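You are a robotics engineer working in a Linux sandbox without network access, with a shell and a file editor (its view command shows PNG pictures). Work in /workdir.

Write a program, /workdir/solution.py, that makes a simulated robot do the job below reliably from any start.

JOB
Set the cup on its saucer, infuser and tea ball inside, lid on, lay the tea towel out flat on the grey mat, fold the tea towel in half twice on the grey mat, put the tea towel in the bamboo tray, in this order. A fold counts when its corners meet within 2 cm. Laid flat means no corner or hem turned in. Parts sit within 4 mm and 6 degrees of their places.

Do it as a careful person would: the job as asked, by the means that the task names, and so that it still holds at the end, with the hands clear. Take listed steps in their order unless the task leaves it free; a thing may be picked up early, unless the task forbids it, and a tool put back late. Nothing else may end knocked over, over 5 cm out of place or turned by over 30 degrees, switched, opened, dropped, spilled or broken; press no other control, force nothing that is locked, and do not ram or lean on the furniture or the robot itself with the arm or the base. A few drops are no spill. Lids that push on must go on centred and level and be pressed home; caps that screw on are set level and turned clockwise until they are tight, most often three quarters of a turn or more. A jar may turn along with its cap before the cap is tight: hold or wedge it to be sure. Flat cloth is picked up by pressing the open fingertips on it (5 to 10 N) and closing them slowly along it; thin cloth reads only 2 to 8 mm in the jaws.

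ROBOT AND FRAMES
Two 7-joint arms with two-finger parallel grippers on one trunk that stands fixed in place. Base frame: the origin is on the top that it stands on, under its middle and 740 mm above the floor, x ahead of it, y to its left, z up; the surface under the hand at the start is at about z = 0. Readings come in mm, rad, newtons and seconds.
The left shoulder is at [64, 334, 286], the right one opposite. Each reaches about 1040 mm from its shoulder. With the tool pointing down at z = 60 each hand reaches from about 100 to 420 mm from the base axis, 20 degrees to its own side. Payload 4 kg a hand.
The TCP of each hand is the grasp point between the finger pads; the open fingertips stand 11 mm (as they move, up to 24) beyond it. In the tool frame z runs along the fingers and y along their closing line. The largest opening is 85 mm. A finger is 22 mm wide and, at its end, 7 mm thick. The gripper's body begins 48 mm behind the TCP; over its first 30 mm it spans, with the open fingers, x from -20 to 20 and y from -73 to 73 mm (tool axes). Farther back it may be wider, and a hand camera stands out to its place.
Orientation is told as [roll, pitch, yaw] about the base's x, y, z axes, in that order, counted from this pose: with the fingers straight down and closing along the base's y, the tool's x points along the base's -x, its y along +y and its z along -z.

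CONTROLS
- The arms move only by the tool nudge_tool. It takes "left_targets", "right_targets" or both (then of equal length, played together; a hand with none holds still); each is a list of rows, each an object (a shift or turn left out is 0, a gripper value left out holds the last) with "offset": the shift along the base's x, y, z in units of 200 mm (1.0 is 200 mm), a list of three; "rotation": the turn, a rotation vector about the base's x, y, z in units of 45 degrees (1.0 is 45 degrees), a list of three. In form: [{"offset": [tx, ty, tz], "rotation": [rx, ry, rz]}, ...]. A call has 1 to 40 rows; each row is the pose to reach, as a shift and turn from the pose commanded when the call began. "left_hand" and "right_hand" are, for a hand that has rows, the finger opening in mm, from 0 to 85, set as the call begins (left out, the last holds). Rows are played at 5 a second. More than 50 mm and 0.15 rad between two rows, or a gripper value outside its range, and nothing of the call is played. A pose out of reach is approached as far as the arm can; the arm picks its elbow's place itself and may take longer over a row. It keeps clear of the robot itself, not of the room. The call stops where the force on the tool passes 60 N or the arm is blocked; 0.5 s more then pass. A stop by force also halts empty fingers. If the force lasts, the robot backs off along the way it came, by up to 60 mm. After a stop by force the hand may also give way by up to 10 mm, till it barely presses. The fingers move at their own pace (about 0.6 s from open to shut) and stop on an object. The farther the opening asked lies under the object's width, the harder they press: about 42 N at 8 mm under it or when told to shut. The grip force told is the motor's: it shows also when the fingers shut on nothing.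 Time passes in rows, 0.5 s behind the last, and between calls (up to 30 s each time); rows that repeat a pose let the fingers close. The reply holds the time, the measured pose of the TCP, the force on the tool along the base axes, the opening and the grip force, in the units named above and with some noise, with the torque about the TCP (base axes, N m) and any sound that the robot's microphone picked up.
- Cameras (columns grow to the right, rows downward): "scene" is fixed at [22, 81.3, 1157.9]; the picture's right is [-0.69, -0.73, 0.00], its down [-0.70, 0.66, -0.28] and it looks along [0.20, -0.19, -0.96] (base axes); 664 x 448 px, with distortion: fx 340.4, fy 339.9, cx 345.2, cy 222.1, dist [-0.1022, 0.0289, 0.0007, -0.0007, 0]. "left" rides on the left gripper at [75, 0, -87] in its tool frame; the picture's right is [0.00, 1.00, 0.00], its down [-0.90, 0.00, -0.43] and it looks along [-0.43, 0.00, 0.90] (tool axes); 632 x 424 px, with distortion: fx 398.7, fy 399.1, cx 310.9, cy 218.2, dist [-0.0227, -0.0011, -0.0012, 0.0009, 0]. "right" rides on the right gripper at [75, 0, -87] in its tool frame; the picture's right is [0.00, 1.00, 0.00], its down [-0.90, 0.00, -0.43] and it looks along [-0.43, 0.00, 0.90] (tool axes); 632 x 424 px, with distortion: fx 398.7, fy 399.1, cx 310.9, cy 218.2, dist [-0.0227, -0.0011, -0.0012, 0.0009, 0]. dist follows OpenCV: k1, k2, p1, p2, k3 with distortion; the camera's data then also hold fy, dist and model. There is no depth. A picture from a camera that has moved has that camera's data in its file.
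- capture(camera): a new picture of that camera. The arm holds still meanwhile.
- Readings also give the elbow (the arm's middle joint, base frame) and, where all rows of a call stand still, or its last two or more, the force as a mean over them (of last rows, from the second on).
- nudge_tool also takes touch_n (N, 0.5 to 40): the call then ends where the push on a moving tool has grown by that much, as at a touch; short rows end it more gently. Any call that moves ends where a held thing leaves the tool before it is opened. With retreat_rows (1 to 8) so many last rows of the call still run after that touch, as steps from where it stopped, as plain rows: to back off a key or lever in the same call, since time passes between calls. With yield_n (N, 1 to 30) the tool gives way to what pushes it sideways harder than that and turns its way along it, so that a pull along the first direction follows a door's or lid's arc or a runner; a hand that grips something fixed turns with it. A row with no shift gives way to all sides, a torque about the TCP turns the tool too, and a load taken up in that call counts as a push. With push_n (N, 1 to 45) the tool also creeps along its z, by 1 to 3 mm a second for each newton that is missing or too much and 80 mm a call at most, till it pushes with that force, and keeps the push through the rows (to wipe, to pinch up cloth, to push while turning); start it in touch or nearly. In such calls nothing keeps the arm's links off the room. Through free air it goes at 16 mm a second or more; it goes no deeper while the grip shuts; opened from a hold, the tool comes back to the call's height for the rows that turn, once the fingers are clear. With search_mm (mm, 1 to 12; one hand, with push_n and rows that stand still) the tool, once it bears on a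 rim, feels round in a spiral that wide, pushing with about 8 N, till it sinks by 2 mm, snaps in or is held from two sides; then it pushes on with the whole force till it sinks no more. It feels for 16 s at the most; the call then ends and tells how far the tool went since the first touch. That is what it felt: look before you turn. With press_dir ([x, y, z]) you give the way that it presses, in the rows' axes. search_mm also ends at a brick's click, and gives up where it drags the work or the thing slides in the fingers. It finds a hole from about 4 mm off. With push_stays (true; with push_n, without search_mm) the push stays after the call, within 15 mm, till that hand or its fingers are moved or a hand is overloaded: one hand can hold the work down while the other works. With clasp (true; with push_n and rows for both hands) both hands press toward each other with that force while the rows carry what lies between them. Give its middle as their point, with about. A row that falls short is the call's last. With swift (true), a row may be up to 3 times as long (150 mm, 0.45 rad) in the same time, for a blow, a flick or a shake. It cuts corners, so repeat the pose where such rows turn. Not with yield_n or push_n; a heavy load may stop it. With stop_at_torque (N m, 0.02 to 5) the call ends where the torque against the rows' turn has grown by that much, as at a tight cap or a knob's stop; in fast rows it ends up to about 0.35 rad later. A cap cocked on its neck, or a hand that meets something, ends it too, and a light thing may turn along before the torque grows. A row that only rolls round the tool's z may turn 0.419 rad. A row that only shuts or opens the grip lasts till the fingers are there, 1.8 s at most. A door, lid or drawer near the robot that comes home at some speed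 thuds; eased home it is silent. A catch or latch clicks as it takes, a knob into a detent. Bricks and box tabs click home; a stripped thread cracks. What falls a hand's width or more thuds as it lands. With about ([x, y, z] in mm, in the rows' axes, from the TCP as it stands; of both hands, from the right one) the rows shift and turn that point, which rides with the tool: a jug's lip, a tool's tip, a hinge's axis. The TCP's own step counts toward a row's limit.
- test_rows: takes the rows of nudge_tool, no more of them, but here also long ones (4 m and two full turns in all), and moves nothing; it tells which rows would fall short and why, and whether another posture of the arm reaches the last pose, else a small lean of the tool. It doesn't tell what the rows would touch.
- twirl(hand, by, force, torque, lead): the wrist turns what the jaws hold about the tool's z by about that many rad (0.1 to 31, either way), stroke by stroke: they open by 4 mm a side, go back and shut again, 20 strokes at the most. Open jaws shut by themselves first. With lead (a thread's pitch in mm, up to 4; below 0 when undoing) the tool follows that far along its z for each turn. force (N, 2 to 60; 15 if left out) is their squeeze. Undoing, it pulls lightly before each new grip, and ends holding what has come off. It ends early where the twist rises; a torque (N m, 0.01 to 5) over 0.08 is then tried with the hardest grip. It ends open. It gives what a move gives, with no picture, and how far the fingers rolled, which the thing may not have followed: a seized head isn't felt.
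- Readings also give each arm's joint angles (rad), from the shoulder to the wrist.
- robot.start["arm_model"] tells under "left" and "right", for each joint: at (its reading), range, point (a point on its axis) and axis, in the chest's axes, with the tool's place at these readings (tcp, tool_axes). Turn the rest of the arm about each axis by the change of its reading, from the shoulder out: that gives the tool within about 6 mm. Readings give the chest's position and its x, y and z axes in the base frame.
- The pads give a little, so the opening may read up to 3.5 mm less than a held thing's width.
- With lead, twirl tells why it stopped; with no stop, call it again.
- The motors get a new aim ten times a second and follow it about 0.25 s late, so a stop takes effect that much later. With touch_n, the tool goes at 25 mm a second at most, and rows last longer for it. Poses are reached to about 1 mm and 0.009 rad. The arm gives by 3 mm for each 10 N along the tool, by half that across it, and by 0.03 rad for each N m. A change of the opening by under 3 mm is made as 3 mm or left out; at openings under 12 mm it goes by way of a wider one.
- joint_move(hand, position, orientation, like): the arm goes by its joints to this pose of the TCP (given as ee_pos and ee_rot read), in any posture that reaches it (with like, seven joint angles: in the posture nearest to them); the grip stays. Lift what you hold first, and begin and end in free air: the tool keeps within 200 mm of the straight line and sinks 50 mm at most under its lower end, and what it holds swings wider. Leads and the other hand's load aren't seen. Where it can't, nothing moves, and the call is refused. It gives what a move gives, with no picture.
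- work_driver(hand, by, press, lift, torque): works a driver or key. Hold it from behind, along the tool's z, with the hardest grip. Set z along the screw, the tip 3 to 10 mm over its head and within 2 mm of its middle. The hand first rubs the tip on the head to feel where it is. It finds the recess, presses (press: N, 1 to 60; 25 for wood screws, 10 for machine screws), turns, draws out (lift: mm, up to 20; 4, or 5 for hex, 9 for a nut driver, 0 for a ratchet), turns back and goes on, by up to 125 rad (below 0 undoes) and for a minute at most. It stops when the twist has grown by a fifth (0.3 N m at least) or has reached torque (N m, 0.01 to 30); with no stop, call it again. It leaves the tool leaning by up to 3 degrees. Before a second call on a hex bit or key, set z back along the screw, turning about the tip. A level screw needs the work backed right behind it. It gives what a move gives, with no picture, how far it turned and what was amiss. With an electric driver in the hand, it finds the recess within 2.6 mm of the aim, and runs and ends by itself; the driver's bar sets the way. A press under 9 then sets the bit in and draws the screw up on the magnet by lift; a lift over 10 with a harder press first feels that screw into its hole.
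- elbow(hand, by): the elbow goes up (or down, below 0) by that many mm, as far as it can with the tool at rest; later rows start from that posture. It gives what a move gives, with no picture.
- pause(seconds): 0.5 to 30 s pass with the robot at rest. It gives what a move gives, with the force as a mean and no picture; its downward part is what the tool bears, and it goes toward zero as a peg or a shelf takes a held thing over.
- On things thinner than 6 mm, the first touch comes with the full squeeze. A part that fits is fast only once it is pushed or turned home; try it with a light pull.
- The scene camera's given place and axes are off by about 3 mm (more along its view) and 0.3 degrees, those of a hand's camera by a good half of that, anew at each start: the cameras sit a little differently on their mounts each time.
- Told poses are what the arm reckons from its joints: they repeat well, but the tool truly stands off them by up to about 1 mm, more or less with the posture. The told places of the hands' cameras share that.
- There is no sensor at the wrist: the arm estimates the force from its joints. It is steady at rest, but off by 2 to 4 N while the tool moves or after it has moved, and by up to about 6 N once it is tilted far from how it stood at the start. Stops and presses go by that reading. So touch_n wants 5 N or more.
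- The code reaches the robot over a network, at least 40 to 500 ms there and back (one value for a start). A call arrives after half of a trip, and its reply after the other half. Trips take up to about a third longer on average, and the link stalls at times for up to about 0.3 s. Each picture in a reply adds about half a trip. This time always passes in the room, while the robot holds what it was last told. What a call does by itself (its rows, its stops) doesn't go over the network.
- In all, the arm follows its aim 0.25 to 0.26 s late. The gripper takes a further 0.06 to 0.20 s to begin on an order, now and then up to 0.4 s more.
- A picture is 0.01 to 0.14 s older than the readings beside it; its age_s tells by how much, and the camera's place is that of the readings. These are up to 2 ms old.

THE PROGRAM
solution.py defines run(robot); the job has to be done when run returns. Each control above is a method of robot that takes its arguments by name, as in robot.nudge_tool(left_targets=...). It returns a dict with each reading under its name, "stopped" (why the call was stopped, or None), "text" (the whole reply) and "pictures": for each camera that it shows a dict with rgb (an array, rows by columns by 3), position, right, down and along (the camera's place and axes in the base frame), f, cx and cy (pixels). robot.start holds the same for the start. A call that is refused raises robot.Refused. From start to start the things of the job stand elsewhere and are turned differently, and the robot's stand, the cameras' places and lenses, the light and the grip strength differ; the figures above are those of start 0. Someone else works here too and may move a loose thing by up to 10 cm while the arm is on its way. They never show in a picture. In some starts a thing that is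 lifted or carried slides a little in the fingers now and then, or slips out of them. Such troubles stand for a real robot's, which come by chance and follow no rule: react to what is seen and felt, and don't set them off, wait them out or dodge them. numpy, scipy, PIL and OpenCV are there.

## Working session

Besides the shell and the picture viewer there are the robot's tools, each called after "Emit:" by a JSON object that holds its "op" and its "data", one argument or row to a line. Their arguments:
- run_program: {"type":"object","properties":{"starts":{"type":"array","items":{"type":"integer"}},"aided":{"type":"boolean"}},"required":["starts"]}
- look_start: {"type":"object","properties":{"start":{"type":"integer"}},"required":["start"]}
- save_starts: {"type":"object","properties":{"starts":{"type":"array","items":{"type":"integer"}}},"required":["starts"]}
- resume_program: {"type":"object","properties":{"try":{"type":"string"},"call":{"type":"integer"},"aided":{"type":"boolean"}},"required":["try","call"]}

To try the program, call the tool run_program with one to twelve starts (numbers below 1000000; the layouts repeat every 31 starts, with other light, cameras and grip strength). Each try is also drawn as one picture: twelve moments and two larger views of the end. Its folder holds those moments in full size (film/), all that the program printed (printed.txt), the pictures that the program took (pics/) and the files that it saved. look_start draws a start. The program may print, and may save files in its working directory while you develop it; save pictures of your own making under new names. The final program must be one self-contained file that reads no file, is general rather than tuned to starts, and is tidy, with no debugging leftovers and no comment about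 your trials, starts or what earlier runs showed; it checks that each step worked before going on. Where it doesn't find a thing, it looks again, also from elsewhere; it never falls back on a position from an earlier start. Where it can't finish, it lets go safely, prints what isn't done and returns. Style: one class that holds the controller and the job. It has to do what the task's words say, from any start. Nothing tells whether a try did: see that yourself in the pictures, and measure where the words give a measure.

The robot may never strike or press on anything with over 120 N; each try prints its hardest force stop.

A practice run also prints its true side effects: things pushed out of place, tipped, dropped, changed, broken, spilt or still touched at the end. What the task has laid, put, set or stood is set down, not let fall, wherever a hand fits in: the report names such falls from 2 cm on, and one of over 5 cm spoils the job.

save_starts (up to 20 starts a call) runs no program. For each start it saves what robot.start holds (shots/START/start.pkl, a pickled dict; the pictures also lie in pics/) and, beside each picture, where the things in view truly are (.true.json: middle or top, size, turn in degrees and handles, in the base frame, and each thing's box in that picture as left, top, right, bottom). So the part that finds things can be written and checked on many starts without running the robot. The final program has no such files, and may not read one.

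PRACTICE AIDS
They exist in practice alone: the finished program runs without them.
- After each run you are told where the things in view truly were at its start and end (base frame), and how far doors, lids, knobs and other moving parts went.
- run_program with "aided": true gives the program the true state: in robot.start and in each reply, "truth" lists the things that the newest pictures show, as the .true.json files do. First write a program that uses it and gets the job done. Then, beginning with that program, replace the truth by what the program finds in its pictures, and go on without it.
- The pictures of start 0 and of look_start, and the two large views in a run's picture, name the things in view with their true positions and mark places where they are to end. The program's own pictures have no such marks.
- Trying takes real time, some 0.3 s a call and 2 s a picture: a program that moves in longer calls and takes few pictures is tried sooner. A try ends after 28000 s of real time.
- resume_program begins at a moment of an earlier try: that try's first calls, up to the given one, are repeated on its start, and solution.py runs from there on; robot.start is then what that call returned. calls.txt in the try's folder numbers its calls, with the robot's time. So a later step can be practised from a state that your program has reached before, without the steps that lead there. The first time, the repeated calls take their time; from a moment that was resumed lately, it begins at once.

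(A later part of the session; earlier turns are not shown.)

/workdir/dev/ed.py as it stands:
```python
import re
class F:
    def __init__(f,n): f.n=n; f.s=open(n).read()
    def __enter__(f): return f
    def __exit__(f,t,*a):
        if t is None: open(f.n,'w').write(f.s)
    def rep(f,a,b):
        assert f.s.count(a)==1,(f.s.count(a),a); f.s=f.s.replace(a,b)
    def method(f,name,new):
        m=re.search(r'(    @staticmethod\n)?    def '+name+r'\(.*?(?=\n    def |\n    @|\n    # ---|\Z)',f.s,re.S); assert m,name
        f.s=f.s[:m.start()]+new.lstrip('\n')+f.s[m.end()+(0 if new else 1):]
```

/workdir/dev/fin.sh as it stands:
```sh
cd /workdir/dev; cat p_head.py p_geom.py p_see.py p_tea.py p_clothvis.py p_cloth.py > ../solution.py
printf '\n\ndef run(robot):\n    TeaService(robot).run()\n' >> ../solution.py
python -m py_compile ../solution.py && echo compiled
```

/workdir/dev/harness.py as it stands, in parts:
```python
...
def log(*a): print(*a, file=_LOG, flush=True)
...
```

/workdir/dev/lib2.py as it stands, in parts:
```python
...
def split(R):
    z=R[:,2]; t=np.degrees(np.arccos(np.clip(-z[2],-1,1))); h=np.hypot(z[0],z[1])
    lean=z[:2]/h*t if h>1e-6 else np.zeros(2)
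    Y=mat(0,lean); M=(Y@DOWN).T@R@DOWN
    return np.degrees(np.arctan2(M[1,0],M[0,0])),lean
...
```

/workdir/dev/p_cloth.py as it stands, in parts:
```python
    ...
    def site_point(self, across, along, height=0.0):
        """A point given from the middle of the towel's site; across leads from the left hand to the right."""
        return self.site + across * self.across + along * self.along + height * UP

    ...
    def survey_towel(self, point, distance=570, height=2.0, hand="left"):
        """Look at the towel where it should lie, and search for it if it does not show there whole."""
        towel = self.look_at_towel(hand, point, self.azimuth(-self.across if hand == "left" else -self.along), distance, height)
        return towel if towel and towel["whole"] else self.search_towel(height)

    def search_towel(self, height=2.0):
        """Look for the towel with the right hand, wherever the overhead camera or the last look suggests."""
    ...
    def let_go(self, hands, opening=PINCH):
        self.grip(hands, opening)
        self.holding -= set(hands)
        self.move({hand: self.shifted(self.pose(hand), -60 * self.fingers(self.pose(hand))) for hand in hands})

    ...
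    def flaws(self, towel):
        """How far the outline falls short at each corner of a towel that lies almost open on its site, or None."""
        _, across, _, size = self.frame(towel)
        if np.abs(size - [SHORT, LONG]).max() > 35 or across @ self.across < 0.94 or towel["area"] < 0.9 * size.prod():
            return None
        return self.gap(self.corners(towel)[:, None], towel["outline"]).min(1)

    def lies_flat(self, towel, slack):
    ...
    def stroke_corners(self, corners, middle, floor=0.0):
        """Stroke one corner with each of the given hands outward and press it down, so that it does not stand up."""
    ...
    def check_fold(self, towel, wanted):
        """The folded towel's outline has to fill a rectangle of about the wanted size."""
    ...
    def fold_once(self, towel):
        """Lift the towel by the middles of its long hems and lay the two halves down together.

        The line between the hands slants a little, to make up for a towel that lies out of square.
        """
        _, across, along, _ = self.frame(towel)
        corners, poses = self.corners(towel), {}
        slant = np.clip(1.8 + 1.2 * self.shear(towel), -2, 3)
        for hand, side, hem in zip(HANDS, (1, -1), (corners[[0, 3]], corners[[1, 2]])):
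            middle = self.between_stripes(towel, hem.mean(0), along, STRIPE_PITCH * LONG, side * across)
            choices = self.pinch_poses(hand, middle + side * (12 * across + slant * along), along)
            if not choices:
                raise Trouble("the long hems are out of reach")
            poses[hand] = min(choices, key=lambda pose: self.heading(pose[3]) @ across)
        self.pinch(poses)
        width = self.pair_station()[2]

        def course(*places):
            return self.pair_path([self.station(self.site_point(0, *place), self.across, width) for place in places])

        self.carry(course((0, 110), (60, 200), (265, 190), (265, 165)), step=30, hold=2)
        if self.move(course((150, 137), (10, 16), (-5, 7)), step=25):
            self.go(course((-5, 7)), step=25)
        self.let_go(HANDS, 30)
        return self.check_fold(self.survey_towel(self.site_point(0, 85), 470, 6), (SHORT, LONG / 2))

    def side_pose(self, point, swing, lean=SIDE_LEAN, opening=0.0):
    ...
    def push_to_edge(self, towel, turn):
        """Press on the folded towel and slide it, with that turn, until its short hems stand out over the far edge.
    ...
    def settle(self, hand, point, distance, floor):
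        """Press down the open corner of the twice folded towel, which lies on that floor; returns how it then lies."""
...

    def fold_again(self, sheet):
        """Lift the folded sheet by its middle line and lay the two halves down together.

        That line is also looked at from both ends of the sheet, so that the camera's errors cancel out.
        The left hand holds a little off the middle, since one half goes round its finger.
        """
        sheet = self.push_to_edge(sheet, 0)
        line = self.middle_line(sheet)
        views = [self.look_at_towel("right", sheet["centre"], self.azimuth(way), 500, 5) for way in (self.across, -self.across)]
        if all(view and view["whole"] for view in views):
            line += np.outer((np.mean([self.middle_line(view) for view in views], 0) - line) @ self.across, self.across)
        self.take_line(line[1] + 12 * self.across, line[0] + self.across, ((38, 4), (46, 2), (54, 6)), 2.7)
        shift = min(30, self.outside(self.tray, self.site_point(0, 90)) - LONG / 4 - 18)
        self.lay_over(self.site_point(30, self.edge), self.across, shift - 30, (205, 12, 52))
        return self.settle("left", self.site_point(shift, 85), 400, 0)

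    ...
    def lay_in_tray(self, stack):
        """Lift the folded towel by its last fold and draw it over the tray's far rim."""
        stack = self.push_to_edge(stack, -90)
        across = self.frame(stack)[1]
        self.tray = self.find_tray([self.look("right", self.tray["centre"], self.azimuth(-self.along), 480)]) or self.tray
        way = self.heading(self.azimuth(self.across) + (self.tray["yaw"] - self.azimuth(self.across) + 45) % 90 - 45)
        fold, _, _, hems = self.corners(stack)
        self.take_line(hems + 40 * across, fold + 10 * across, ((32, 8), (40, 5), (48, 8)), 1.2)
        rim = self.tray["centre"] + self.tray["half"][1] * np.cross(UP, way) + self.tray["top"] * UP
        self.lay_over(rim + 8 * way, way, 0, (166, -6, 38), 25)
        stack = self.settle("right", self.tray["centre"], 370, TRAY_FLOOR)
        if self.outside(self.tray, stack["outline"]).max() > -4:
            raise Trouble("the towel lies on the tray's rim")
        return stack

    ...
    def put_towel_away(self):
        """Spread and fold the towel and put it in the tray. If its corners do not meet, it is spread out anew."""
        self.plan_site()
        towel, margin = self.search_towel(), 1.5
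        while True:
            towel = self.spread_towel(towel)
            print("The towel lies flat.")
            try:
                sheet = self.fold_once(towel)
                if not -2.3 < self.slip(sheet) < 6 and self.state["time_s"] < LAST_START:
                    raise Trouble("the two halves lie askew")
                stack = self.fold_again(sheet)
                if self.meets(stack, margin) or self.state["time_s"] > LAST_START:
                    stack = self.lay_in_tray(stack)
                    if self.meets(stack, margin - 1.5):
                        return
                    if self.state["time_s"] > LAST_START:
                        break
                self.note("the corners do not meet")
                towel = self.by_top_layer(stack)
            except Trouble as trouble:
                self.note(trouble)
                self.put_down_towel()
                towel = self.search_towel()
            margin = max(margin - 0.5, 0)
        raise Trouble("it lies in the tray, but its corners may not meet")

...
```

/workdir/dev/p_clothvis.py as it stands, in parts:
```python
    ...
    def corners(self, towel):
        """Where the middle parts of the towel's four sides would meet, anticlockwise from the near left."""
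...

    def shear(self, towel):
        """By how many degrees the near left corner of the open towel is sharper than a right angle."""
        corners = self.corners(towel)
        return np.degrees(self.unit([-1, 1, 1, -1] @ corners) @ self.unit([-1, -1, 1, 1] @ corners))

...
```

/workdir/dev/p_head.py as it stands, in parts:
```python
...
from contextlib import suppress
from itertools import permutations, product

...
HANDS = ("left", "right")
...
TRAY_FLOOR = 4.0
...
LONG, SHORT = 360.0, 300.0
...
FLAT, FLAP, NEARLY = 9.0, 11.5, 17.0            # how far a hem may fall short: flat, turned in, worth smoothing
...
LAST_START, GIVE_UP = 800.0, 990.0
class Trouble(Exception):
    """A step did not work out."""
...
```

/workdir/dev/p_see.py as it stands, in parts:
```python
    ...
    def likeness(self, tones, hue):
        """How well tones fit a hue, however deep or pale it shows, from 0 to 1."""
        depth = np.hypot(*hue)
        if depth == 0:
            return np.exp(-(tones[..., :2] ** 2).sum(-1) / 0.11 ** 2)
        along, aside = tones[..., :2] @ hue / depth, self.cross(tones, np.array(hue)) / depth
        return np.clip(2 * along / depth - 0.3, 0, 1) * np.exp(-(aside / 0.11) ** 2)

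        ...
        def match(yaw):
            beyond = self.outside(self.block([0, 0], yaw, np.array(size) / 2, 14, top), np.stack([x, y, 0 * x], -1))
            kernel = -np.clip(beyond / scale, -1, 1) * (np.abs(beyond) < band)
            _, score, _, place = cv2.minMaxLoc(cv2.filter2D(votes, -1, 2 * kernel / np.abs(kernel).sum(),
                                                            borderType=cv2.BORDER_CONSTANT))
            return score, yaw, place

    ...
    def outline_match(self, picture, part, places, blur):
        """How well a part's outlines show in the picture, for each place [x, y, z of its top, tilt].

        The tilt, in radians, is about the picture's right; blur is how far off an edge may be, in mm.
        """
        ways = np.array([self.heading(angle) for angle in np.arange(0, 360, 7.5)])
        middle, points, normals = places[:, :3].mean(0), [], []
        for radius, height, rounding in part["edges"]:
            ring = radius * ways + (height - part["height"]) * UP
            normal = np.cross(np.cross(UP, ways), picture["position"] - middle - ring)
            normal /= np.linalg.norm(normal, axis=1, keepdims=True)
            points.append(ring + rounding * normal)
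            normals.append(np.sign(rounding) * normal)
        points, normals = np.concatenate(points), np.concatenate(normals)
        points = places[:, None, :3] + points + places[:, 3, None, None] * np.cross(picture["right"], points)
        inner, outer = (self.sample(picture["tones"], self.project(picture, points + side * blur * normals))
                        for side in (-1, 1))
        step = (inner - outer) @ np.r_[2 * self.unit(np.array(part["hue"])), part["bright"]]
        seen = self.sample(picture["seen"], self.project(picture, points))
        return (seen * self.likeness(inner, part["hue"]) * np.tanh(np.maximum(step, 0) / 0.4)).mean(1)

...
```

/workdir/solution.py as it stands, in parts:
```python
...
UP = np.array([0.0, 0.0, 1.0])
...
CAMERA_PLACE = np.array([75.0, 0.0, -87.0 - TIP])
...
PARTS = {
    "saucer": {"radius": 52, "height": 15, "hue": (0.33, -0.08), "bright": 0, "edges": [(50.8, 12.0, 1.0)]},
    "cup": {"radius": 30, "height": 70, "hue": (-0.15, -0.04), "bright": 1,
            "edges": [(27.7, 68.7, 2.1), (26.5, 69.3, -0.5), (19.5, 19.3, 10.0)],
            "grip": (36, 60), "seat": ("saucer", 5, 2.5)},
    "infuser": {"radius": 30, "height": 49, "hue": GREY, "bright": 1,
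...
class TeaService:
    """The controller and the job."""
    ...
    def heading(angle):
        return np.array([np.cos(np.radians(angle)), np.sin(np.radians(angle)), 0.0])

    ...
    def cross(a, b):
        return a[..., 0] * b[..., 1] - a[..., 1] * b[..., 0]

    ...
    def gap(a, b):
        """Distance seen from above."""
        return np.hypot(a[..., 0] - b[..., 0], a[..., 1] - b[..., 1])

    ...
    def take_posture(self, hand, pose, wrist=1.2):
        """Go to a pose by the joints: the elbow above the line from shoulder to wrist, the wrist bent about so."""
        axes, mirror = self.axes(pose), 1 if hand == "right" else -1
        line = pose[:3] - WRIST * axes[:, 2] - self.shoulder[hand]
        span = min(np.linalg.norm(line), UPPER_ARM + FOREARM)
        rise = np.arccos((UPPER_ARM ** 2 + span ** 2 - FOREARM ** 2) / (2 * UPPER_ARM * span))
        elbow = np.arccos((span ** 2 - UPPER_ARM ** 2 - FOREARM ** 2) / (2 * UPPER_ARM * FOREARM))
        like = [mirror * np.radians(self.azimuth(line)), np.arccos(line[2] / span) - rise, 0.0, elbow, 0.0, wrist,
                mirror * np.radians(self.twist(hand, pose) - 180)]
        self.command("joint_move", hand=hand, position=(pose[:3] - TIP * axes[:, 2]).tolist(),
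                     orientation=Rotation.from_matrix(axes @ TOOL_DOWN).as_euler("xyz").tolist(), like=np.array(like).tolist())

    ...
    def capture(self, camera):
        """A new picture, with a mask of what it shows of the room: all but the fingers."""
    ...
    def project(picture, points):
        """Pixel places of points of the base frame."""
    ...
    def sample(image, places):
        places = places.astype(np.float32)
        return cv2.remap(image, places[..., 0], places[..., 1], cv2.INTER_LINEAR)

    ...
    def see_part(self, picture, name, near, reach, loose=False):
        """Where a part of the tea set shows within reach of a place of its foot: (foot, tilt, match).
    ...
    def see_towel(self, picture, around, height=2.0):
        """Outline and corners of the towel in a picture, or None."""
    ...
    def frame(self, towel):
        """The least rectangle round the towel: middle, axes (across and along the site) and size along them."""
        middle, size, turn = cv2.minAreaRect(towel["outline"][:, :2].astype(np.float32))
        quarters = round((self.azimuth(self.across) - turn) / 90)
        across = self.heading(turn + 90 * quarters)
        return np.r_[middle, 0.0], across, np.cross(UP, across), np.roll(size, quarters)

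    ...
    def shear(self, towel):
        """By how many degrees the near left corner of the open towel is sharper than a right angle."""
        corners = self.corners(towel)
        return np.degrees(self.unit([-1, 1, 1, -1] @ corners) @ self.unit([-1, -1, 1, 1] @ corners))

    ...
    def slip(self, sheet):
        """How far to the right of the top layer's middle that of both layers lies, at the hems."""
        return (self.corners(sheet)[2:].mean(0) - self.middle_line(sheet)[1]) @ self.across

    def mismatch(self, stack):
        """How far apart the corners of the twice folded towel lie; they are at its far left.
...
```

View /workdir/runs/143_start504/pics/010_left.png

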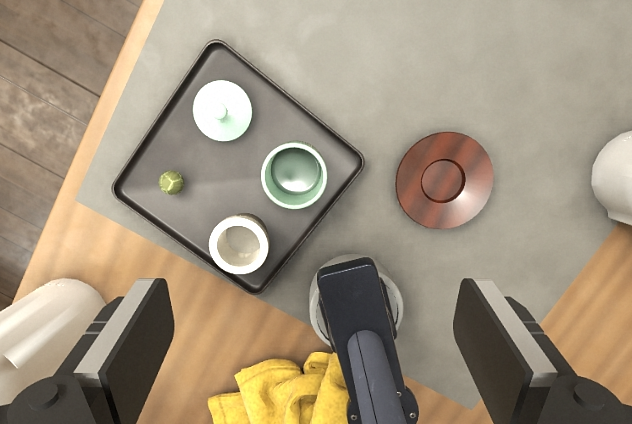

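```bash
cd /workdir/dev; cat > off.py <<'E'
import re,glob,sys,json,numpy as np,cv2
exec(open('/workdir/solution.py').read())
def mk():
    S=TeaService.__new__(TeaService); S.across=S.heading(-45); S.along=S.heading(45); S.grey={}; S.random=np.random.default_rng(0); return S
def load(S,f,opening=85):
    j=json.load(open(f[:-3]+'json')); p={k:(np.array(v,float) if isinstance(v,list) else v) for k,v in j.items()}; p['rgb']=cv2.imread(f)[:,:,::-1].copy()
    cam=f.split('_')[-1][:-4]
    y=p['right']; z=-0.43*p['down']+0.903*p['along']; x=np.cross(y,z); A=np.c_[x,y,z]; tip=p['position']-A@CAMERA_PLACE
    S.command=lambda *a,**k:{'pictures':{cam:p}}; S.pose=lambda h:np.r_[tip,0,0,0]; S.width=lambda h:opening; S.axes=lambda pose:A
    return S.capture(cam)
E
cat > t504.py <<'E'
from off import *
S=mk(); fs=sorted(glob.glob('/workdir/runs/143_start504/pics/0*_left.png'))[1:]
T={'saucer':(105,-124),'cup':(158,24),'infuser':(103,97),'ball':(179,154),'lid':(234,81)}
for f in fs:
    p=load(S,f)
    if f[-12:-9]<'010': continue
    print(f[-12:],p['grey'].round(2),[(n,round(float(r[2]),2),round(float(S.gap(r[0],np.r_[T[n],0])))) for n in PARTS for r in [S.see_part(p,n,np.array([127,17,4.]),270)]])
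E
time python t504.py
cat > sh143.py <<'E'
from off import *
rows=[]
for st in sys.argv[1:]:
    S=mk(); fs=sorted(glob.glob(f'/workdir/runs/143_start{st}/pics/*.png'),key=lambda f:int(f.split('/')[-1].split('_')[0]))[3:]; ims=[]
    for f in fs:
        p=load(S,f); c=p['position']-p['along']*p['position'][2]/p['along'][2]
        t=S.see_towel(p,c,8)
        if not t or not t['whole']: continue
        mid,ac,al,sz=S.frame(t); fill=t['area']/sz.prod()
        kind='stack' if abs(sz-[182,150]).max()<22 else 'sheet' if abs(sz-[302,184]).max()<22 else 'flat' if abs(sz-[300,360]).max()<20 else None
        if not kind or fill<.85: continue
        sc={'stack':.95,'sheet':1.4,'flat':2}[kind]
        x,y=np.meshgrid(np.arange(-120,120)*sc,-np.arange(-100,100)*sc)
        im=S.sample(p['rgb'],S.project(p,mid+x[...,None]*ac+y[...,None]*al+8*UP))[:,:,::-1].copy()
        im=np.clip(im*(200/np.percentile(im,95)),0,255).astype(np.uint8)
        v=S.mismatch(t) if kind=='stack' else S.slip(t) if kind=='sheet' else S.shear(t)
        cv2.putText(im,f'{st} {f.split("/")[-1][:-4]} {v:.1f}',(4,194),0,.45,(0,255,255),1)
        if kind=='flat' and ims and ims[-1][0]=='flat': ims.pop()
        if kind=='sheet' and len(ims)>1 and ims[-1][0]==ims[-2][0]=='sheet': continue
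        ims.append((kind,im))
    ims=[i for k,i in ims]
    for k in range(0,len(ims),7): rows.append(np.hstack((ims[k:k+7]+[ims[0]*0]*7)[:7]))
cv2.imwrite('o.png',np.vstack(rows))
E
time python sh143.py 509 502 501 507
```

```text
010_left.png [ 0.04 -0.1   5.23] [('saucer', 0.64, 3), ('cup', 0.2, 2), ('infuser', 0.28, 2), ('ball', 0.83, 4), ('lid', 0.37, 101)]
013_left.png [ 0.04 -0.1   5.23] [('saucer', 0.64, 2), ('cup', 0.33, 2), ('infuser', 0.35, 4), ('ball', 0.81, 5), ('lid', 0.51, 5)]
016_left.png [ 0.04 -0.1   5.23] [('saucer', 0.62, 3), ('cup', 0.36, 1), ('infuser', 0.15, 78), ('ball', 0.84, 7), ('lid', 0.38, 99)]
019_left.png [ 0.04 -0.1   5.23] [('saucer', 0.81, 3), ('cup', 0.23, 2), ('infuser', 0.15, 169), ('ball', 0.14, 144), ('lid', 0.29, 97)]
real	0m21.398s
user	0m15.294s
sys	0m3.253s

real	0m25.074s
user	0m21.203s
sys	0m1.596s
```

View /workdir/dev/o.png

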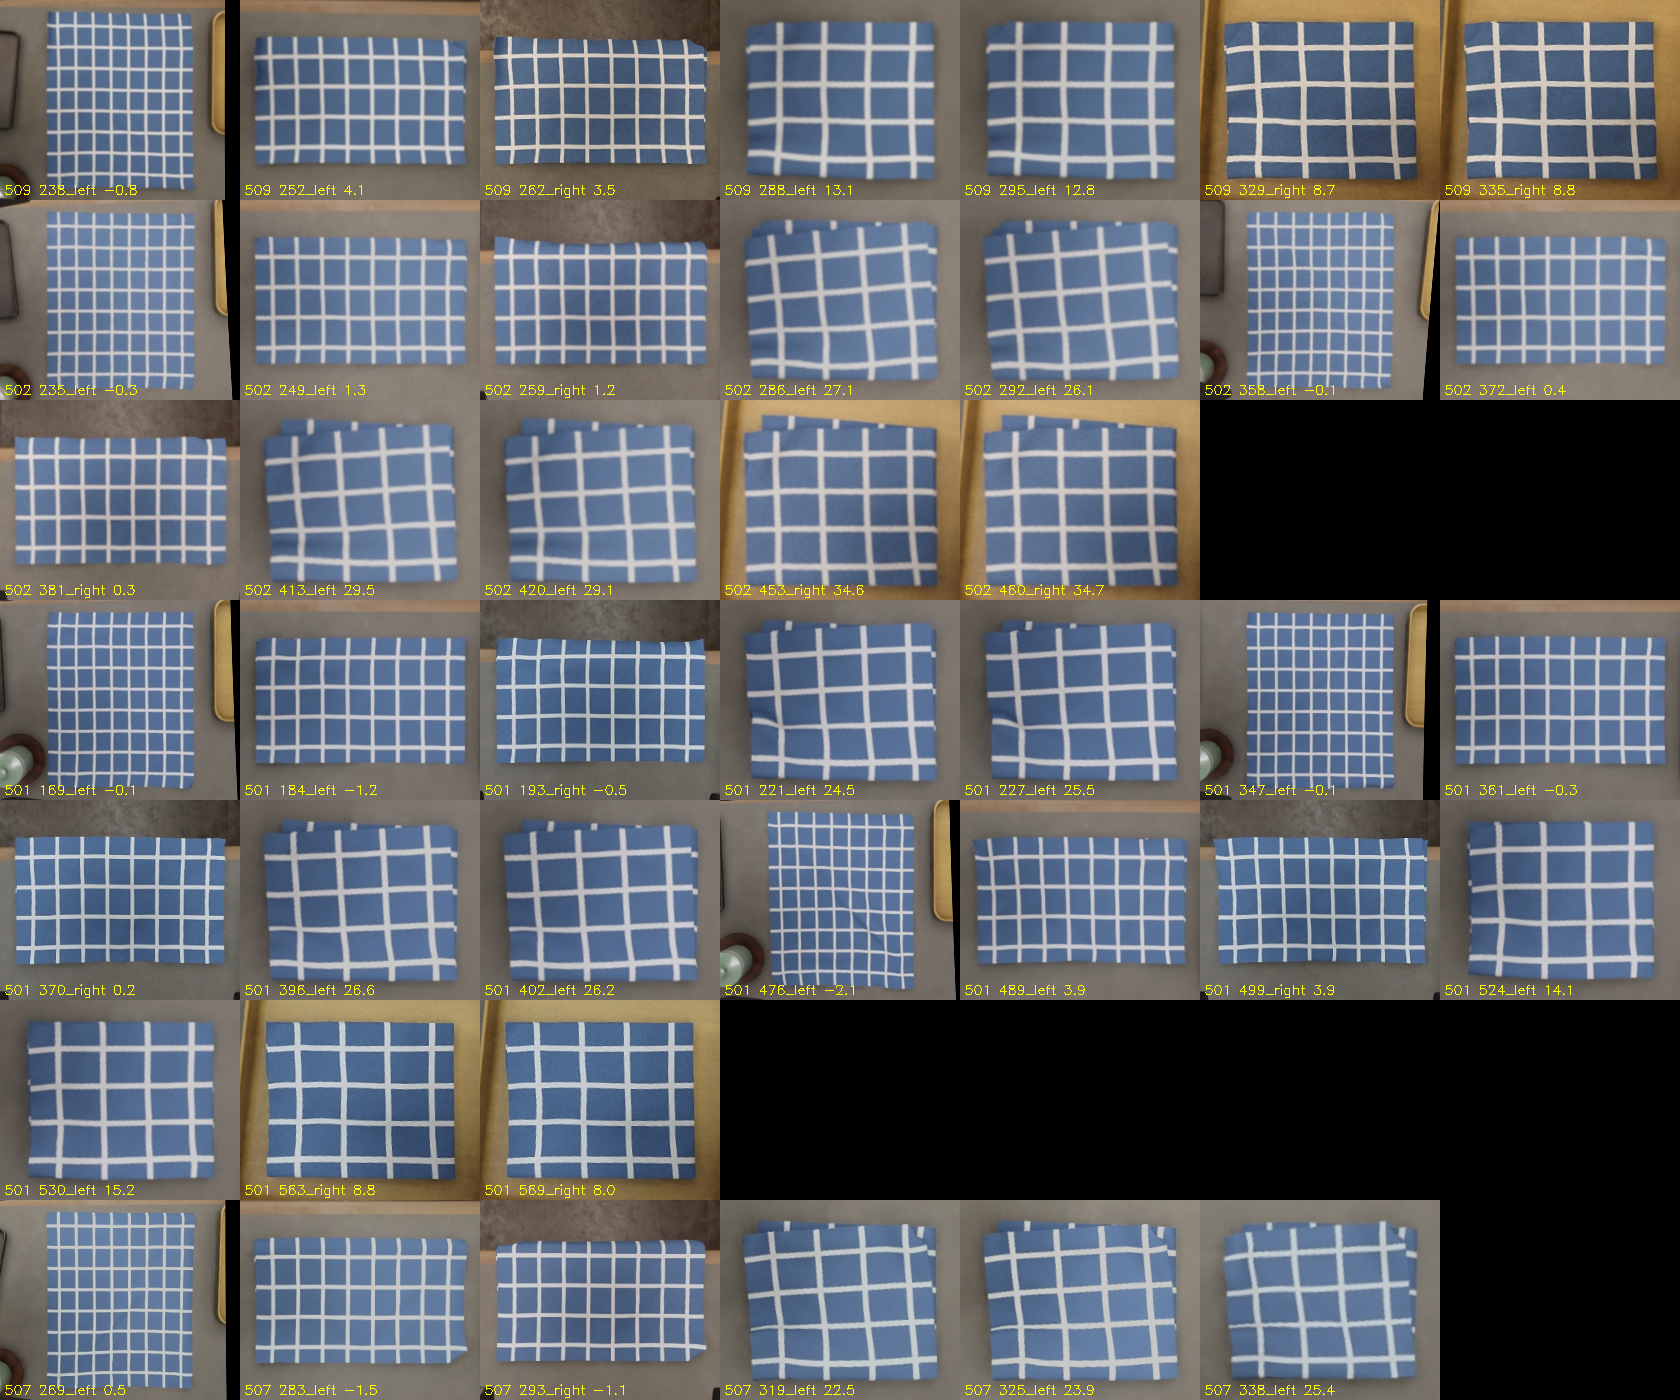

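```bash
cd /workdir/dev; cat > tab.py <<'E'
from off import *
for st in sys.argv[1:]:
    S=mk(); fs=sorted(glob.glob(f'/workdir/runs/143_start{st}/pics/*.png'),key=lambda f:int(f.split('/')[-1].split('_')[0]))[3:]; out=[]
    for i,f in enumerate(fs):
        if 3<i<18: continue
        p=load(S,f); c=p['position']-p['along']*p['position'][2]/p['along'][2]
        t=S.see_towel(p,c,6)
        if not t or not t['whole']: continue
        mid,ac,al,sz=S.frame(t); fill=t['area']/sz.prod()
        kind='stack' if abs(sz-[182,150]).max()<22 else 'sheet' if abs(sz-[302,184]).max()<22 else 'flat' if abs(sz-[300,360]).max()<20 else None
        if not kind or fill<.85: continue
        fl=S.gap(S.corners(t)[:,None],t['outline']).min(1).round().astype(int)
        s={'stack':lambda:'K%.0f sh%.1f'%(S.mismatch(t),S.shear(t)),'sheet':lambda:'S%.1f sh%.1f %s'%(S.slip(t),S.shear(t),fl[2:]),'flat':lambda:'\n   F%.1f'%S.shear(t)}[kind]()
        if kind=='flat' and out and out[-1].startswith('\n'): out.pop()
        out.append(s)
    print(st,' | '.join(out),flush=True)
E
(python tab.py 500 501 503 505 506 508 > a.txt & python tab.py 502 507 509 510 511 > b.txt; wait; cat a.txt b.txt)
for d in /workdir/runs/14[012]_start*; do echo "${d: -12} $(grep -hE 'FLAT\? True|SLIP|TRUE|EST' $d/log.txt | sed -E 's/ +FLAT\? True.*shear ([-0-9.]+).*/F\1/; s/ +TRUE ([a-z_]+) spread ([0-9]+) (\[\[.*\]\]).*/\1 \2/; s/ +SLIP /S/; s/ +EST /e/' | tr '\n' ' ' | cut -c1-200)"; done | grep F
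```

```text
500 
   F-0.5 | S1.9 sh0.4 [1 1] | S1.7 sh0.4 [3 1] | S1.7 sh0.3 [3 1] | S1.8 sh0.2 [1 2] | K15 sh-2.4 | K15 sh-1.6 | K13 sh-1.6 | K14 sh-1.8
501 
   F-0.1 | S-1.1 sh-0.1 [1 4] | S-0.5 sh-0.6 [0 3] | S-0.3 sh-0.7 [0 3] | S-0.4 sh-0.5 [0 3] | K25 sh-3.2 | K24 sh-3.2 | 
   F-0.2 | S-0.1 sh-0.4 [0 3] | S0.2 sh-0.2 [1 2] | S0.1 sh-0.3 [0 3] | S-0.2 sh-0.4 [1 2] | K24 sh-3.0 | K26 sh-3.0 | 
   F-2.1 | S3.7 sh-0.4 [2 4] | S3.9 sh-0.3 [1 3] | S4.1 sh-0.4 [1 2] | S4.1 sh-0.3 [1 2] | K15 sh-1.4 | K17 sh-0.7 | K11 sh-1.6 | K9 sh-1.6
503 
   F-0.9 | S3.6 sh0.0 [4 4] | S3.5 sh0.2 [2 3] | S3.1 sh-0.2 [2 2] | S3.3 sh0.1 [2 3] | K16 sh-2.0 | K16 sh-2.0 | K14 sh-2.4 | K12 sh-1.9
505 
   F-0.7 | S1.8 sh0.2 [2 0] | S1.4 sh-0.2 [3 2] | S2.1 sh-0.2 [2 2] | S1.3 sh-0.4 [3 2] | K15 sh-0.9 | K15 sh-0.9 | K10 sh-2.5 | K11 sh-2.8
506 
   F-1.3 | S3.9 sh0.3 [4 2] | S3.7 sh-0.4 [2 4] | S3.5 sh-0.6 [2 4] | S3.8 sh-0.4 [2 4] | K16 sh-1.1 | K15 sh-1.1 | K9 sh-1.8 | K8 sh-2.0
508 
   F-0.2 | S1.2 sh0.4 [2 1] | S1.4 sh0.0 [2 2] | S0.9 sh-0.3 [2 1] | S1.5 sh0.1 [1 2] | K14 sh-1.5 | K14 sh-1.5 | K12 sh-1.2 | K11 sh-1.4
502 
   F-0.4 | S1.2 sh0.1 [3 1] | S1.0 sh0.2 [2 1] | S1.1 sh0.0 [2 1] | S1.3 sh0.2 [1 1] | K26 sh-2.9 | K23 sh-2.3 | 
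   F-0.0 | S0.2 sh-0.0 [4 1] | S0.4 sh0.3 [2 2] | S0.3 sh0.1 [2 1] | S-0.1 sh0.0 [2 2] | K29 sh-4.6 | K30 sh-4.6 | K36 sh-3.7 | K36 sh-3.8
507 
   F0.5 | S-1.6 sh-0.7 [2 3] | S-1.2 sh-0.2 [3 5] | S-1.6 sh-0.4 [3 5] | S-0.5 sh0.3 [3 4] | K24 sh-3.7 | K22 sh-3.7 | K25 sh-1.8
509 
   F-0.8 | S4.0 sh0.2 [3 3] | S3.6 sh0.1 [9 1] | S4.6 sh0.4 [8 0] | S3.8 sh0.1 [9 0] | K14 sh-1.8 | K15 sh-1.7 | K10 sh-2.1 | K10 sh-2.2
510 
   F-1.3 | S-0.1 sh-0.4 [2 1] | S0.0 sh-0.5 [2 1] | S0.1 sh-0.4 [2 1] | S-0.4 sh-0.6 [2 1] | K14 sh-2.0 | K14 sh-2.0 | K11 sh-2.0 | K12 sh-2.1
511 
   F-0.3 | S0.2 sh0.0 [2 1] | S0.8 sh0.2 [2 0] | S0.4 sh-0.2 [2 2] | S0.9 sh0.2 [3 1] | K17 sh-1.6 | K21 sh0.4 | K13 sh-1.5 | K11 sh-1.4
140_start125 F1.4 fold_once 9 push_to_edge 12 fold_again 24 push_to_edge 22 lay_in_tray 20 
140_start129 F1.5 
140_start131 F1.8 fold_once 13 push_to_edge 25 fold_again 23 push_to_edge 22 lay_in_tray 22 
140_start134 F-1.0 fold_once 6 push_to_edge 10 fold_again 15 push_to_edge 15 lay_in_tray 13 
140_start145 F2.6 fold_once 12 push_to_edge 12 fold_again 24 push_to_edge 24 lay_in_tray 20 
140_start155 F-1.2 fold_once 7 push_to_edge 14 fold_again 7 push_to_edge 10 lay_in_tray 7 
140_start157 F2.0 fold_once 11 push_to_edge 21 fold_again 18 push_to_edge 19 lay_in_tray 20 
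140_start163 F-1.2 fold_once 16 push_to_edge 21 fold_again 28 push_to_edge 28 lay_in_tray 26 
140_start175 F1.9 fold_once 10 push_to_edge 11 fold_again 22 push_to_edge 23 lay_in_tray 22 
140_start180 F1.5 fold_once 10 push_to_edge 10 fold_again 55 
140_start183 F-0.8 fold_once 5 push_to_edge 10 fold_again 16 push_to_edge 22 lay_in_tray 31 
141_start189 F-0.7 fold_once 10 push_to_edge 14 fold_again 10 e12.4 push_to_edge 12 lay_in_tray 11 e7.1 
141_start190 F-0.9 fold_once 8 push_to_edge 12 fold_again 9 e13.6 push_to_edge 13 lay_in_tray 12 e4.4 
141_start192 F-1.0 fold_once 19 push_to_edge 20 fold_again 28 e22.7 
141_start195 F-0.8 fold_once 9 push_to_edge 10 fold_again 8 e11.3 push_to_edge 8 lay_in_tray 10 e4.5 
141_start197 F-0.8 fold_once 6 push_to_edge 6 fold_again 23 e26.9 
141_start199 F-0.9 fold_once 7 push_to_edge 13 fold_again 14 e15.5 push_to_edge 19 lay_in_tray 11 e4.1 
141_start200 F-0.4 fold_once 9 push_to_edge 15 fold_again 15 e15.8 push_to_edge 15 lay_in_tray 14 e13.9 
141_start202 F-0.6 fold_once 13 push_to_edge 14 fold_again 25 e9.7 push_to_edge 26 lay_in_tray 31 e13.4 
141_start204 F-0.1 fold_once 14 push_to_edge 21 fold_again 14 e10.7 push_to_edge 17 lay_in_tray 11 e5.0 
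141_start209 F-1.0 fold_once 5 push_to_edge 6 F-0.8 fold_once 11 push_to_edge 9 fold_again 21 e27.9 push_to_edge 21 lay_in_tray 28 e21.3 
141_start211 F-1.2 fold_once 8 push_to_edge 13 fold_again 18 e19.8 
141_start215 F0.7 fold_once 9 push_to_edge 17 fold_again 22 e22.4 F0.1 fold_once 6 push_to_edge 7 fold_again 17 e15.8 push_to_edge 16 lay_in_tray 19 e16.8 
142_start145 F-1.2 fold_once 6 S4.0 push_to_edge 13 seen 17 seen 17 e15.3 push_to_edge 18 seen 29 seen 28 e20.5 
142_start175 F-0.7 fold_once 4 S1.8 push_to_edge 11 seen 13 seen 12 e8.5 push_to_edge 16 seen 11 seen 12 e5.3 
142_start180 F-1.3 fold_once 7 S3.6 push_to_edge 14 seen 10 seen 9 e13.3 push_to_edge 11 seen 8 seen 7 e7.5 
142_start183 F-0.7 fold_once 36 S4.2 push_to_edge 41 seen 36 seen 44 e31.1 push_to_edge 45 seen 56 seen 56 e31.1 
142_start192 F-0.2 fold_once 40 S-10.1 push_to_edge 36 seen 54 seen 54 e53.5 push_to_edge 53 seen 68 seen 68 e14.7 
142_start202 F-0.8 fold_once 8 S0.1 push_to_edge 12 seen 23 seen 22 e25.5 push_to_edge 22 seen 33 seen 33 e33.3 
142_start209 F-0.9 fold_once 6 S2.8 push_to_edge 18 seen 18 seen 9 e11.4 push_to_edge 9 seen 5 seen 5 e4.1 
142_start211 F-1.1 fold_once 6 S3.2 push_to_edge 14 seen 9 seen 10 e11.1 push_to_edge 12 seen 8 seen 8 e4.4 
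```

```bash
cd /workdir/dev; grep -n "slant =\|take_line(line" old/140/p_cloth.py old/141/p_cloth.py | cut -c1-190; for d in /workdir/runs/14[012]_start*; do python - $d <<'E'
import sys,re
try: L=open(sys.argv[1]+'/log.txt').read().split('\n')
except: sys.exit()
o=[];st=0
for l in L:
    m=re.match(r' +FLAT\? True.*shear ([-0-9.]+)',l)
    if m: o=['F'+m.group(1)];st=0
    m=re.match(r' +TRUE (\w+) spread (\d+) (\[\[.*\]\])',l)
    if m and m.group(1)=='fold_once': o.append('f1 '+str(eval(m.group(3))[:2]).replace(' ',''))
    c=re.match(r' +CLAMP .* w ([0-9.]+) off (.*)',l)
    if c and st==0: o.append('clamp '+c.group(2)); st=1
    if m and st==1 and m.group(1) in('seen','fold_again'):
        import numpy as np
        d=np.array(eval(m.group(3))); print(sys.argv[1][-12:].replace('_start','/'),*o,'->',m.group(2),str(d.tolist()).replace(' ','')); st=2
E
done; grep -n "CLAMP" harness.py | cut -c150-420
```

```text
old/140/p_cloth.py:426:        slant = 0.01 + 70 * self.unit([-1, 1, 1, -1] @ corners) @ self.unit([-1, -1, 1, 1] @ corners)
old/140/p_cloth.py:428:        slant = np.clip(slant + 1.8, -2, 3)
old/141/p_cloth.py:433:        slant = np.clip(1.8 + 1.2 * self.shear(towel), -2, 3)
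141/189 F-0.7 f1 [[-4,-7],[1,1]] clamp [14.3  7.9] -> 10 [[-5,3,0,1],[5,-1,-3,0],[1,1,2,5]]
141/190 F-0.9 f1 [[-3,-6],[1,4]] clamp [10.8  5.1] -> 9 [[-4,3,-1,1],[5,-1,-3,-1],[2,4,5,8]]
141/192 F-1.0 f1 [[-11,-14],[-16,1]] clamp [10.  -3.8] -> 28 [[-7,-3,6,4],[12,5,-13,-4],[2,5,6,5]]
141/195 F-0.8 f1 [[-2,-4],[1,2]] clamp [13.5  9. ] -> 8 [[-3,4,-1,1],[3,-2,0,-1],[2,3,3,5]]
141/197 F-0.8 f1 [[-4,-6],[1,1]] clamp [18.5 12.9] -> 23 [[3,8,-6,-5],[-3,-11,5,8],[6,8,2,4]]
141/199 F-0.9 f1 [[-2,-6],[2,3]] clamp [10.3  6.4] -> 14 [[-7,4,0,2],[7,-2,-4,-1],[2,2,3,8]]
141/200 F-0.4 f1 [[5,-1],[1,2]] clamp [ 9.6 11.4] -> 15 [[0,6,-2,-4],[5,-7,1,1],[1,1,4,9]]
141/202 F-0.6 f1 [[1,-4],[0,0]] clamp [11.6 12.7] -> 25 [[-3,0,-2,5],[7,-3,-3,-1],[1,4,9,23]]
141/204 F-0.1 f1 [[1,0],[-11,1]] clamp [9.6 9.2] -> 14 [[1,2,-2,-1],[6,1,-1,-6],[1,2,4,10]]
141/209 F-0.8 f1 [[4,-1],[4,1]] clamp [14.2 14.5] -> 21 [[-11,-3,8,6],[5,-12,1,6],[6,9,5,10]]
141/211 F-1.2 f1 [[-4,-7],[1,3]] clamp [13.5 12.1] -> 18 [[-6,2,3,1],[9,3,-7,-5],[1,2,5,5]]
141/215 F0.7 f1 [[7,7],[3,3]] clamp [ 8.5 16.3] -> 22 [[-1,9,-2,-6],[7,-11,1,3],[1,1,2,11]]
141/215 F0.1 f1 [[6,0],[3,-1]] clamp [ 9.6 13.1] -> 17 [[-1,6,-4,-1],[5,-10,2,2],[4,5,4,10]]
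142/145 F-1.2 f1 [[-4,-6],[1,1]] clamp [12.5  7.9] -> 17 [[-4,9,-3,-2],[4,-5,0,0],[2,7,3,6]]
142/175 F-0.7 f1 [[-3,-4],[0,2]] clamp [9.3 5.4] -> 13 [[-2,2,-1,1],[8,-2,-2,-4],[1,2,3,5]]
142/180 F-1.3 f1 [[-4,-7],[1,1]] clamp [13.1  7.8] -> 10 [[-3,3,-1,0],[6,-1,-4,-1],[2,3,4,6]]
142/183 F-0.7 f1 [[-9,-2],[19,-1]] clamp [4.6 0. ] -> 36 [[-13,13,-5,4],[2,11,-9,-4],[1,8,11,32]]
142/192 F-0.2 f1 [[-25,-25],[-31,1]] clamp [ 13.5 -13.4] -> 54 [[0,-13,6,7],[5,24,-25,-5],[1,15,1,4]]
142/202 F-0.8 f1 [[6,1],[1,4]] clamp [10.9 15.1] -> 23 [[2,8,-3,-7],[5,-12,3,4],[1,3,4,10]]
142/209 F-0.9 f1 [[-5,-3],[1,3]] clamp [12.5  7.9] -> 18 [[-5,10,-2,-2],[4,1,-3,-3],[5,15,15,17]]
142/211 F-1.1 f1 [[-3,-5],[1,4]] clamp [12.2  7.6] -> 9 [[1,4,-2,-2],[5,-1,-3,-1],[2,4,6,8]]
off', np.array([UV(s.pose('left'))[0]-UV(c[k].mean(0))[0] for k in ([0,3],[1,2])]))
```

```bash
cd /workdir/dev; python - <<'E'
from ed import F
with F('p_see.py') as f:
    f.rep("""        The tilt, in radians, is about the picture's right; blur is how far off an edge may be, in mm.
""","""        The tilt, in radians, is about the picture's right; blur is how far off an edge may be, in mm.
        A bright part may show no hue where the picture is overexposed.
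""")
    f.rep("""        return (seen * self.likeness(inner, part["hue"]) * np.tanh""","""        glare = part["bright"] * np.clip((inner[..., 2] + picture["grey"][2] - np.log(245)) / 0.05, 0, 0.9)
        return (seen * np.maximum(self.likeness(inner, part["hue"]), glare) * np.tanh""")
with F('p_cloth.py') as f:
    f.rep("""        self.let_go(HANDS, 30)
        return self.check_fold(self.survey_towel(self.site_point(0, 85), 470, 6), (SHORT, LONG / 2))
""","""        self.let_go(HANDS, 30)
        return self.settle({"left": 3, "right": 2}, (SHORT, LONG / 2), 2, self.site_point(0, 85), 470, 6, "left")
""")
    f.method('settle','''    def settle(self, open_corners, size, thickness, *view):
        """Press down each hand's open corner of the folded towel, seen in that view; returns how it then lies."""
        towel = self.check_fold(self.survey_towel(*view), size)
        corners = self.corners(towel)
        self.stroke_corners({hand: corners[k] for hand, k in open_corners.items()}, towel["centre"], thickness)
        return self.check_fold(self.survey_towel(*view), size)
''')
    f.rep("""self.settle("left", self.site_point(shift, 85), 400, 0)""","""self.settle({"left": 3}, (LONG / 2, SHORT / 2), 4, self.site_point(shift, 85), 400, 10, "left")""")
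    f.rep("""self.settle("right", self.tray["centre"], 370, TRAY_FLOOR)""","""self.settle({"right": 3}, (LONG / 2, SHORT / 2), TRAY_FLOOR + 4, self.tray["centre"], 370, TRAY_FLOOR + 10, "right")""")
    f.rep("def settle(self, open_corners, size, thickness, *view):","def settle(self, open_corners, size, top, *view):")
    f.rep("""towel["centre"], thickness)
        return self.check_fold(self.survey_towel(*view), size)""","""towel["centre"], top)
        return self.check_fold(self.survey_towel(*view), size)""")
    f.rep("def fold_again(self, sheet):","def fold_again(self, sheet, bias):")
    f.rep("""        The left hand holds a little off the middle, since one half goes round its finger.
        \"\"\"
        sheet = self.push_to_edge(sheet, 0)
""","""        The left hand holds a little off the middle of both layers, since one half goes round its finger.
        \"\"\"
        aside = np.clip(8 + 1.2 * self.slip(sheet), 6, 12.5) + bias
        sheet = self.push_to_edge(sheet, 0)
        if self.cuts(sheet)[2:].max() > 7.5 and self.state["time_s"] < LAST_START:
            raise Trouble("a corner is turned in")
""")
    f.rep("line[1] + 12 * self.across,","line[1] + aside * self.across,")
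    f.rep("        return self.gap(self.corners(towel)[:, None], towel[\"outline\"]).min(1)\n","        return self.cuts(towel)\n")
    f.rep('''"""How far the outline falls short at each corner of a towel that lies almost open on its site, or None."""''','''"""The cuts of a towel that lies almost open on its site, or None."""''')
    f.rep('''If its corners do not meet, it is spread out anew."""''','''

        If its corners do not meet, it is spread out anew and held a little differently for the second fold.
        """'''.replace('\n\n','\n\n',1))
    f.rep("""tray. 

""","""tray.

""")
    f.rep("""        towel, margin = self.search_towel(), 1.5
        while True:""","""        towel, margin, biases = self.search_towel(), 1.5, cycle((0, -2.5, 1))
        while True:""")
    f.rep("self.fold_again(sheet)","self.fold_again(sheet, next(biases))")
with F('p_clothvis.py') as f:
    f.rep("    def shear(self, towel):",'''    def cuts(self, towel):
        """How far the outline falls short of each of those corners."""
        return self.gap(self.corners(towel)[:, None], towel["outline"]).min(1)

    def shear(self, towel):''')
with F('p_head.py') as f:
    f.rep("import permutations, product","import cycle, permutations, product")
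E
bash fin.sh; diff old/sol143.py ../solution.py; python t504.py
```

```text
compiled
9c9
< from itertools import permutations, product
---
> from itertools import cycle, permutations, product
467a468
>         A bright part may show no hue where the picture is overexposed.
483c484,485
<         return (seen * self.likeness(inner, part["hue"]) * np.tanh(np.maximum(step, 0) / 0.4)).mean(1)
---
>         glare = part["bright"] * np.clip((inner[..., 2] + picture["grey"][2] - np.log(245)) / 0.05, 0, 0.9)
>         return (seen * np.maximum(self.likeness(inner, part["hue"]), glare) * np.tanh(np.maximum(step, 0) / 0.4)).mean(1)
773a776,779
>     def cuts(self, towel):
>         """How far the outline falls short of each of those corners."""
>         return self.gap(self.corners(towel)[:, None], towel["outline"]).min(1)
> 
1188c1194
<         """How far the outline falls short at each corner of a towel that lies almost open on its site, or None."""
---
>         """The cuts of a towel that lies almost open on its site, or None."""
1192c1198
<         return self.gap(self.corners(towel)[:, None], towel["outline"]).min(1)
---
>         return self.cuts(towel)
1307c1313
<         return self.check_fold(self.survey_towel(self.site_point(0, 85), 470, 6), (SHORT, LONG / 2))
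---
>         return self.settle({"left": 3, "right": 2}, (SHORT, LONG / 2), 2, self.site_point(0, 85), 470, 6, "left")
1418,1425c1424,1429
<     def settle(self, hand, point, distance, floor):
<         """Press down the open corner of the twice folded towel, which lies on that floor; returns how it then lies."""
<         def seen():
<             return self.check_fold(self.survey_towel(point, distance, floor + 10, hand), (LONG / 2, SHORT / 2))
< 
<         stack = seen()
<         self.stroke_corners({hand: self.corners(stack)[3]}, stack["centre"], floor + 4)
<         return seen()
---
>     def settle(self, open_corners, size, top, *view):
>         """Press down each hand's open corner of the folded towel, seen in that view; returns how it then lies."""
>         towel = self.check_fold(self.survey_towel(*view), size)
>         corners = self.corners(towel)
>         self.stroke_corners({hand: corners[k] for hand, k in open_corners.items()}, towel["centre"], top)
>         return self.check_fold(self.survey_towel(*view), size)
1427c1431
<     def fold_again(self, sheet):
---
>     def fold_again(self, sheet, bias):
1431c1435
<         The left hand holds a little off the middle, since one half goes round its finger.
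---
>         The left hand holds a little off the middle of both layers, since one half goes round its finger.
1432a1437
>         aside = np.clip(8 + 1.2 * self.slip(sheet), 6, 12.5) + bias
1433a1439,1440
>         if self.cuts(sheet)[2:].max() > 7.5 and self.state["time_s"] < LAST_START:
>             raise Trouble("a corner is turned in")
1438c1445
<         self.take_line(line[1] + 12 * self.across, line[0] + self.across, ((38, 4), (46, 2), (54, 6)), 2.7)
---
>         self.take_line(line[1] + aside * self.across, line[0] + self.across, ((38, 4), (46, 2), (54, 6)), 2.7)
1441c1448
<         return self.settle("left", self.site_point(shift, 85), 400, 0)
---
>         return self.settle({"left": 3}, (LONG / 2, SHORT / 2), 4, self.site_point(shift, 85), 400, 10, "left")
1455c1462
<         stack = self.settle("right", self.tray["centre"], 370, TRAY_FLOOR)
---
>         stack = self.settle({"right": 3}, (LONG / 2, SHORT / 2), TRAY_FLOOR + 4, self.tray["centre"], 370, TRAY_FLOOR + 10, "right")
1469c1476,1479
<         """Spread and fold the towel and put it in the tray. If its corners do not meet, it is spread out anew."""
---
>         """Spread and fold the towel and put it in the tray.
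> 
>         If its corners do not meet, it is spread out anew and held a little differently for the second fold.
>         """
1471c1481
<         towel, margin = self.search_towel(), 1.5
---
>         towel, margin, biases = self.search_towel(), 1.5, cycle((0, -2.5, 1))
1479c1489
<                 stack = self.fold_again(sheet)
---
>                 stack = self.fold_again(sheet, next(biases))
010_left.png [ 0.04 -0.1   5.23] [('saucer', 0.64, 3), ('cup', 0.35, 3), ('infuser', 0.46, 2), ('ball', 0.83, 4), ('lid', 0.73, 3)]
013_left.png [ 0.04 -0.1   5.23] [('saucer', 0.64, 2), ('cup', 0.38, 3), ('infuser', 0.48, 1), ('ball', 0.81, 5), ('lid', 0.78, 3)]
016_left.png [ 0.04 -0.1   5.23] [('saucer', 0.62, 3), ('cup', 0.45, 4), ('infuser', 0.18, 46), ('ball', 0.84, 7), ('lid', 0.81, 3)]
019_left.png [ 0.04 -0.1   5.23] [('saucer', 0.81, 3), ('cup', 0.24, 2), ('infuser', 0.15, 169), ('ball', 0.14, 144), ('lid', 0.29, 97)]
```

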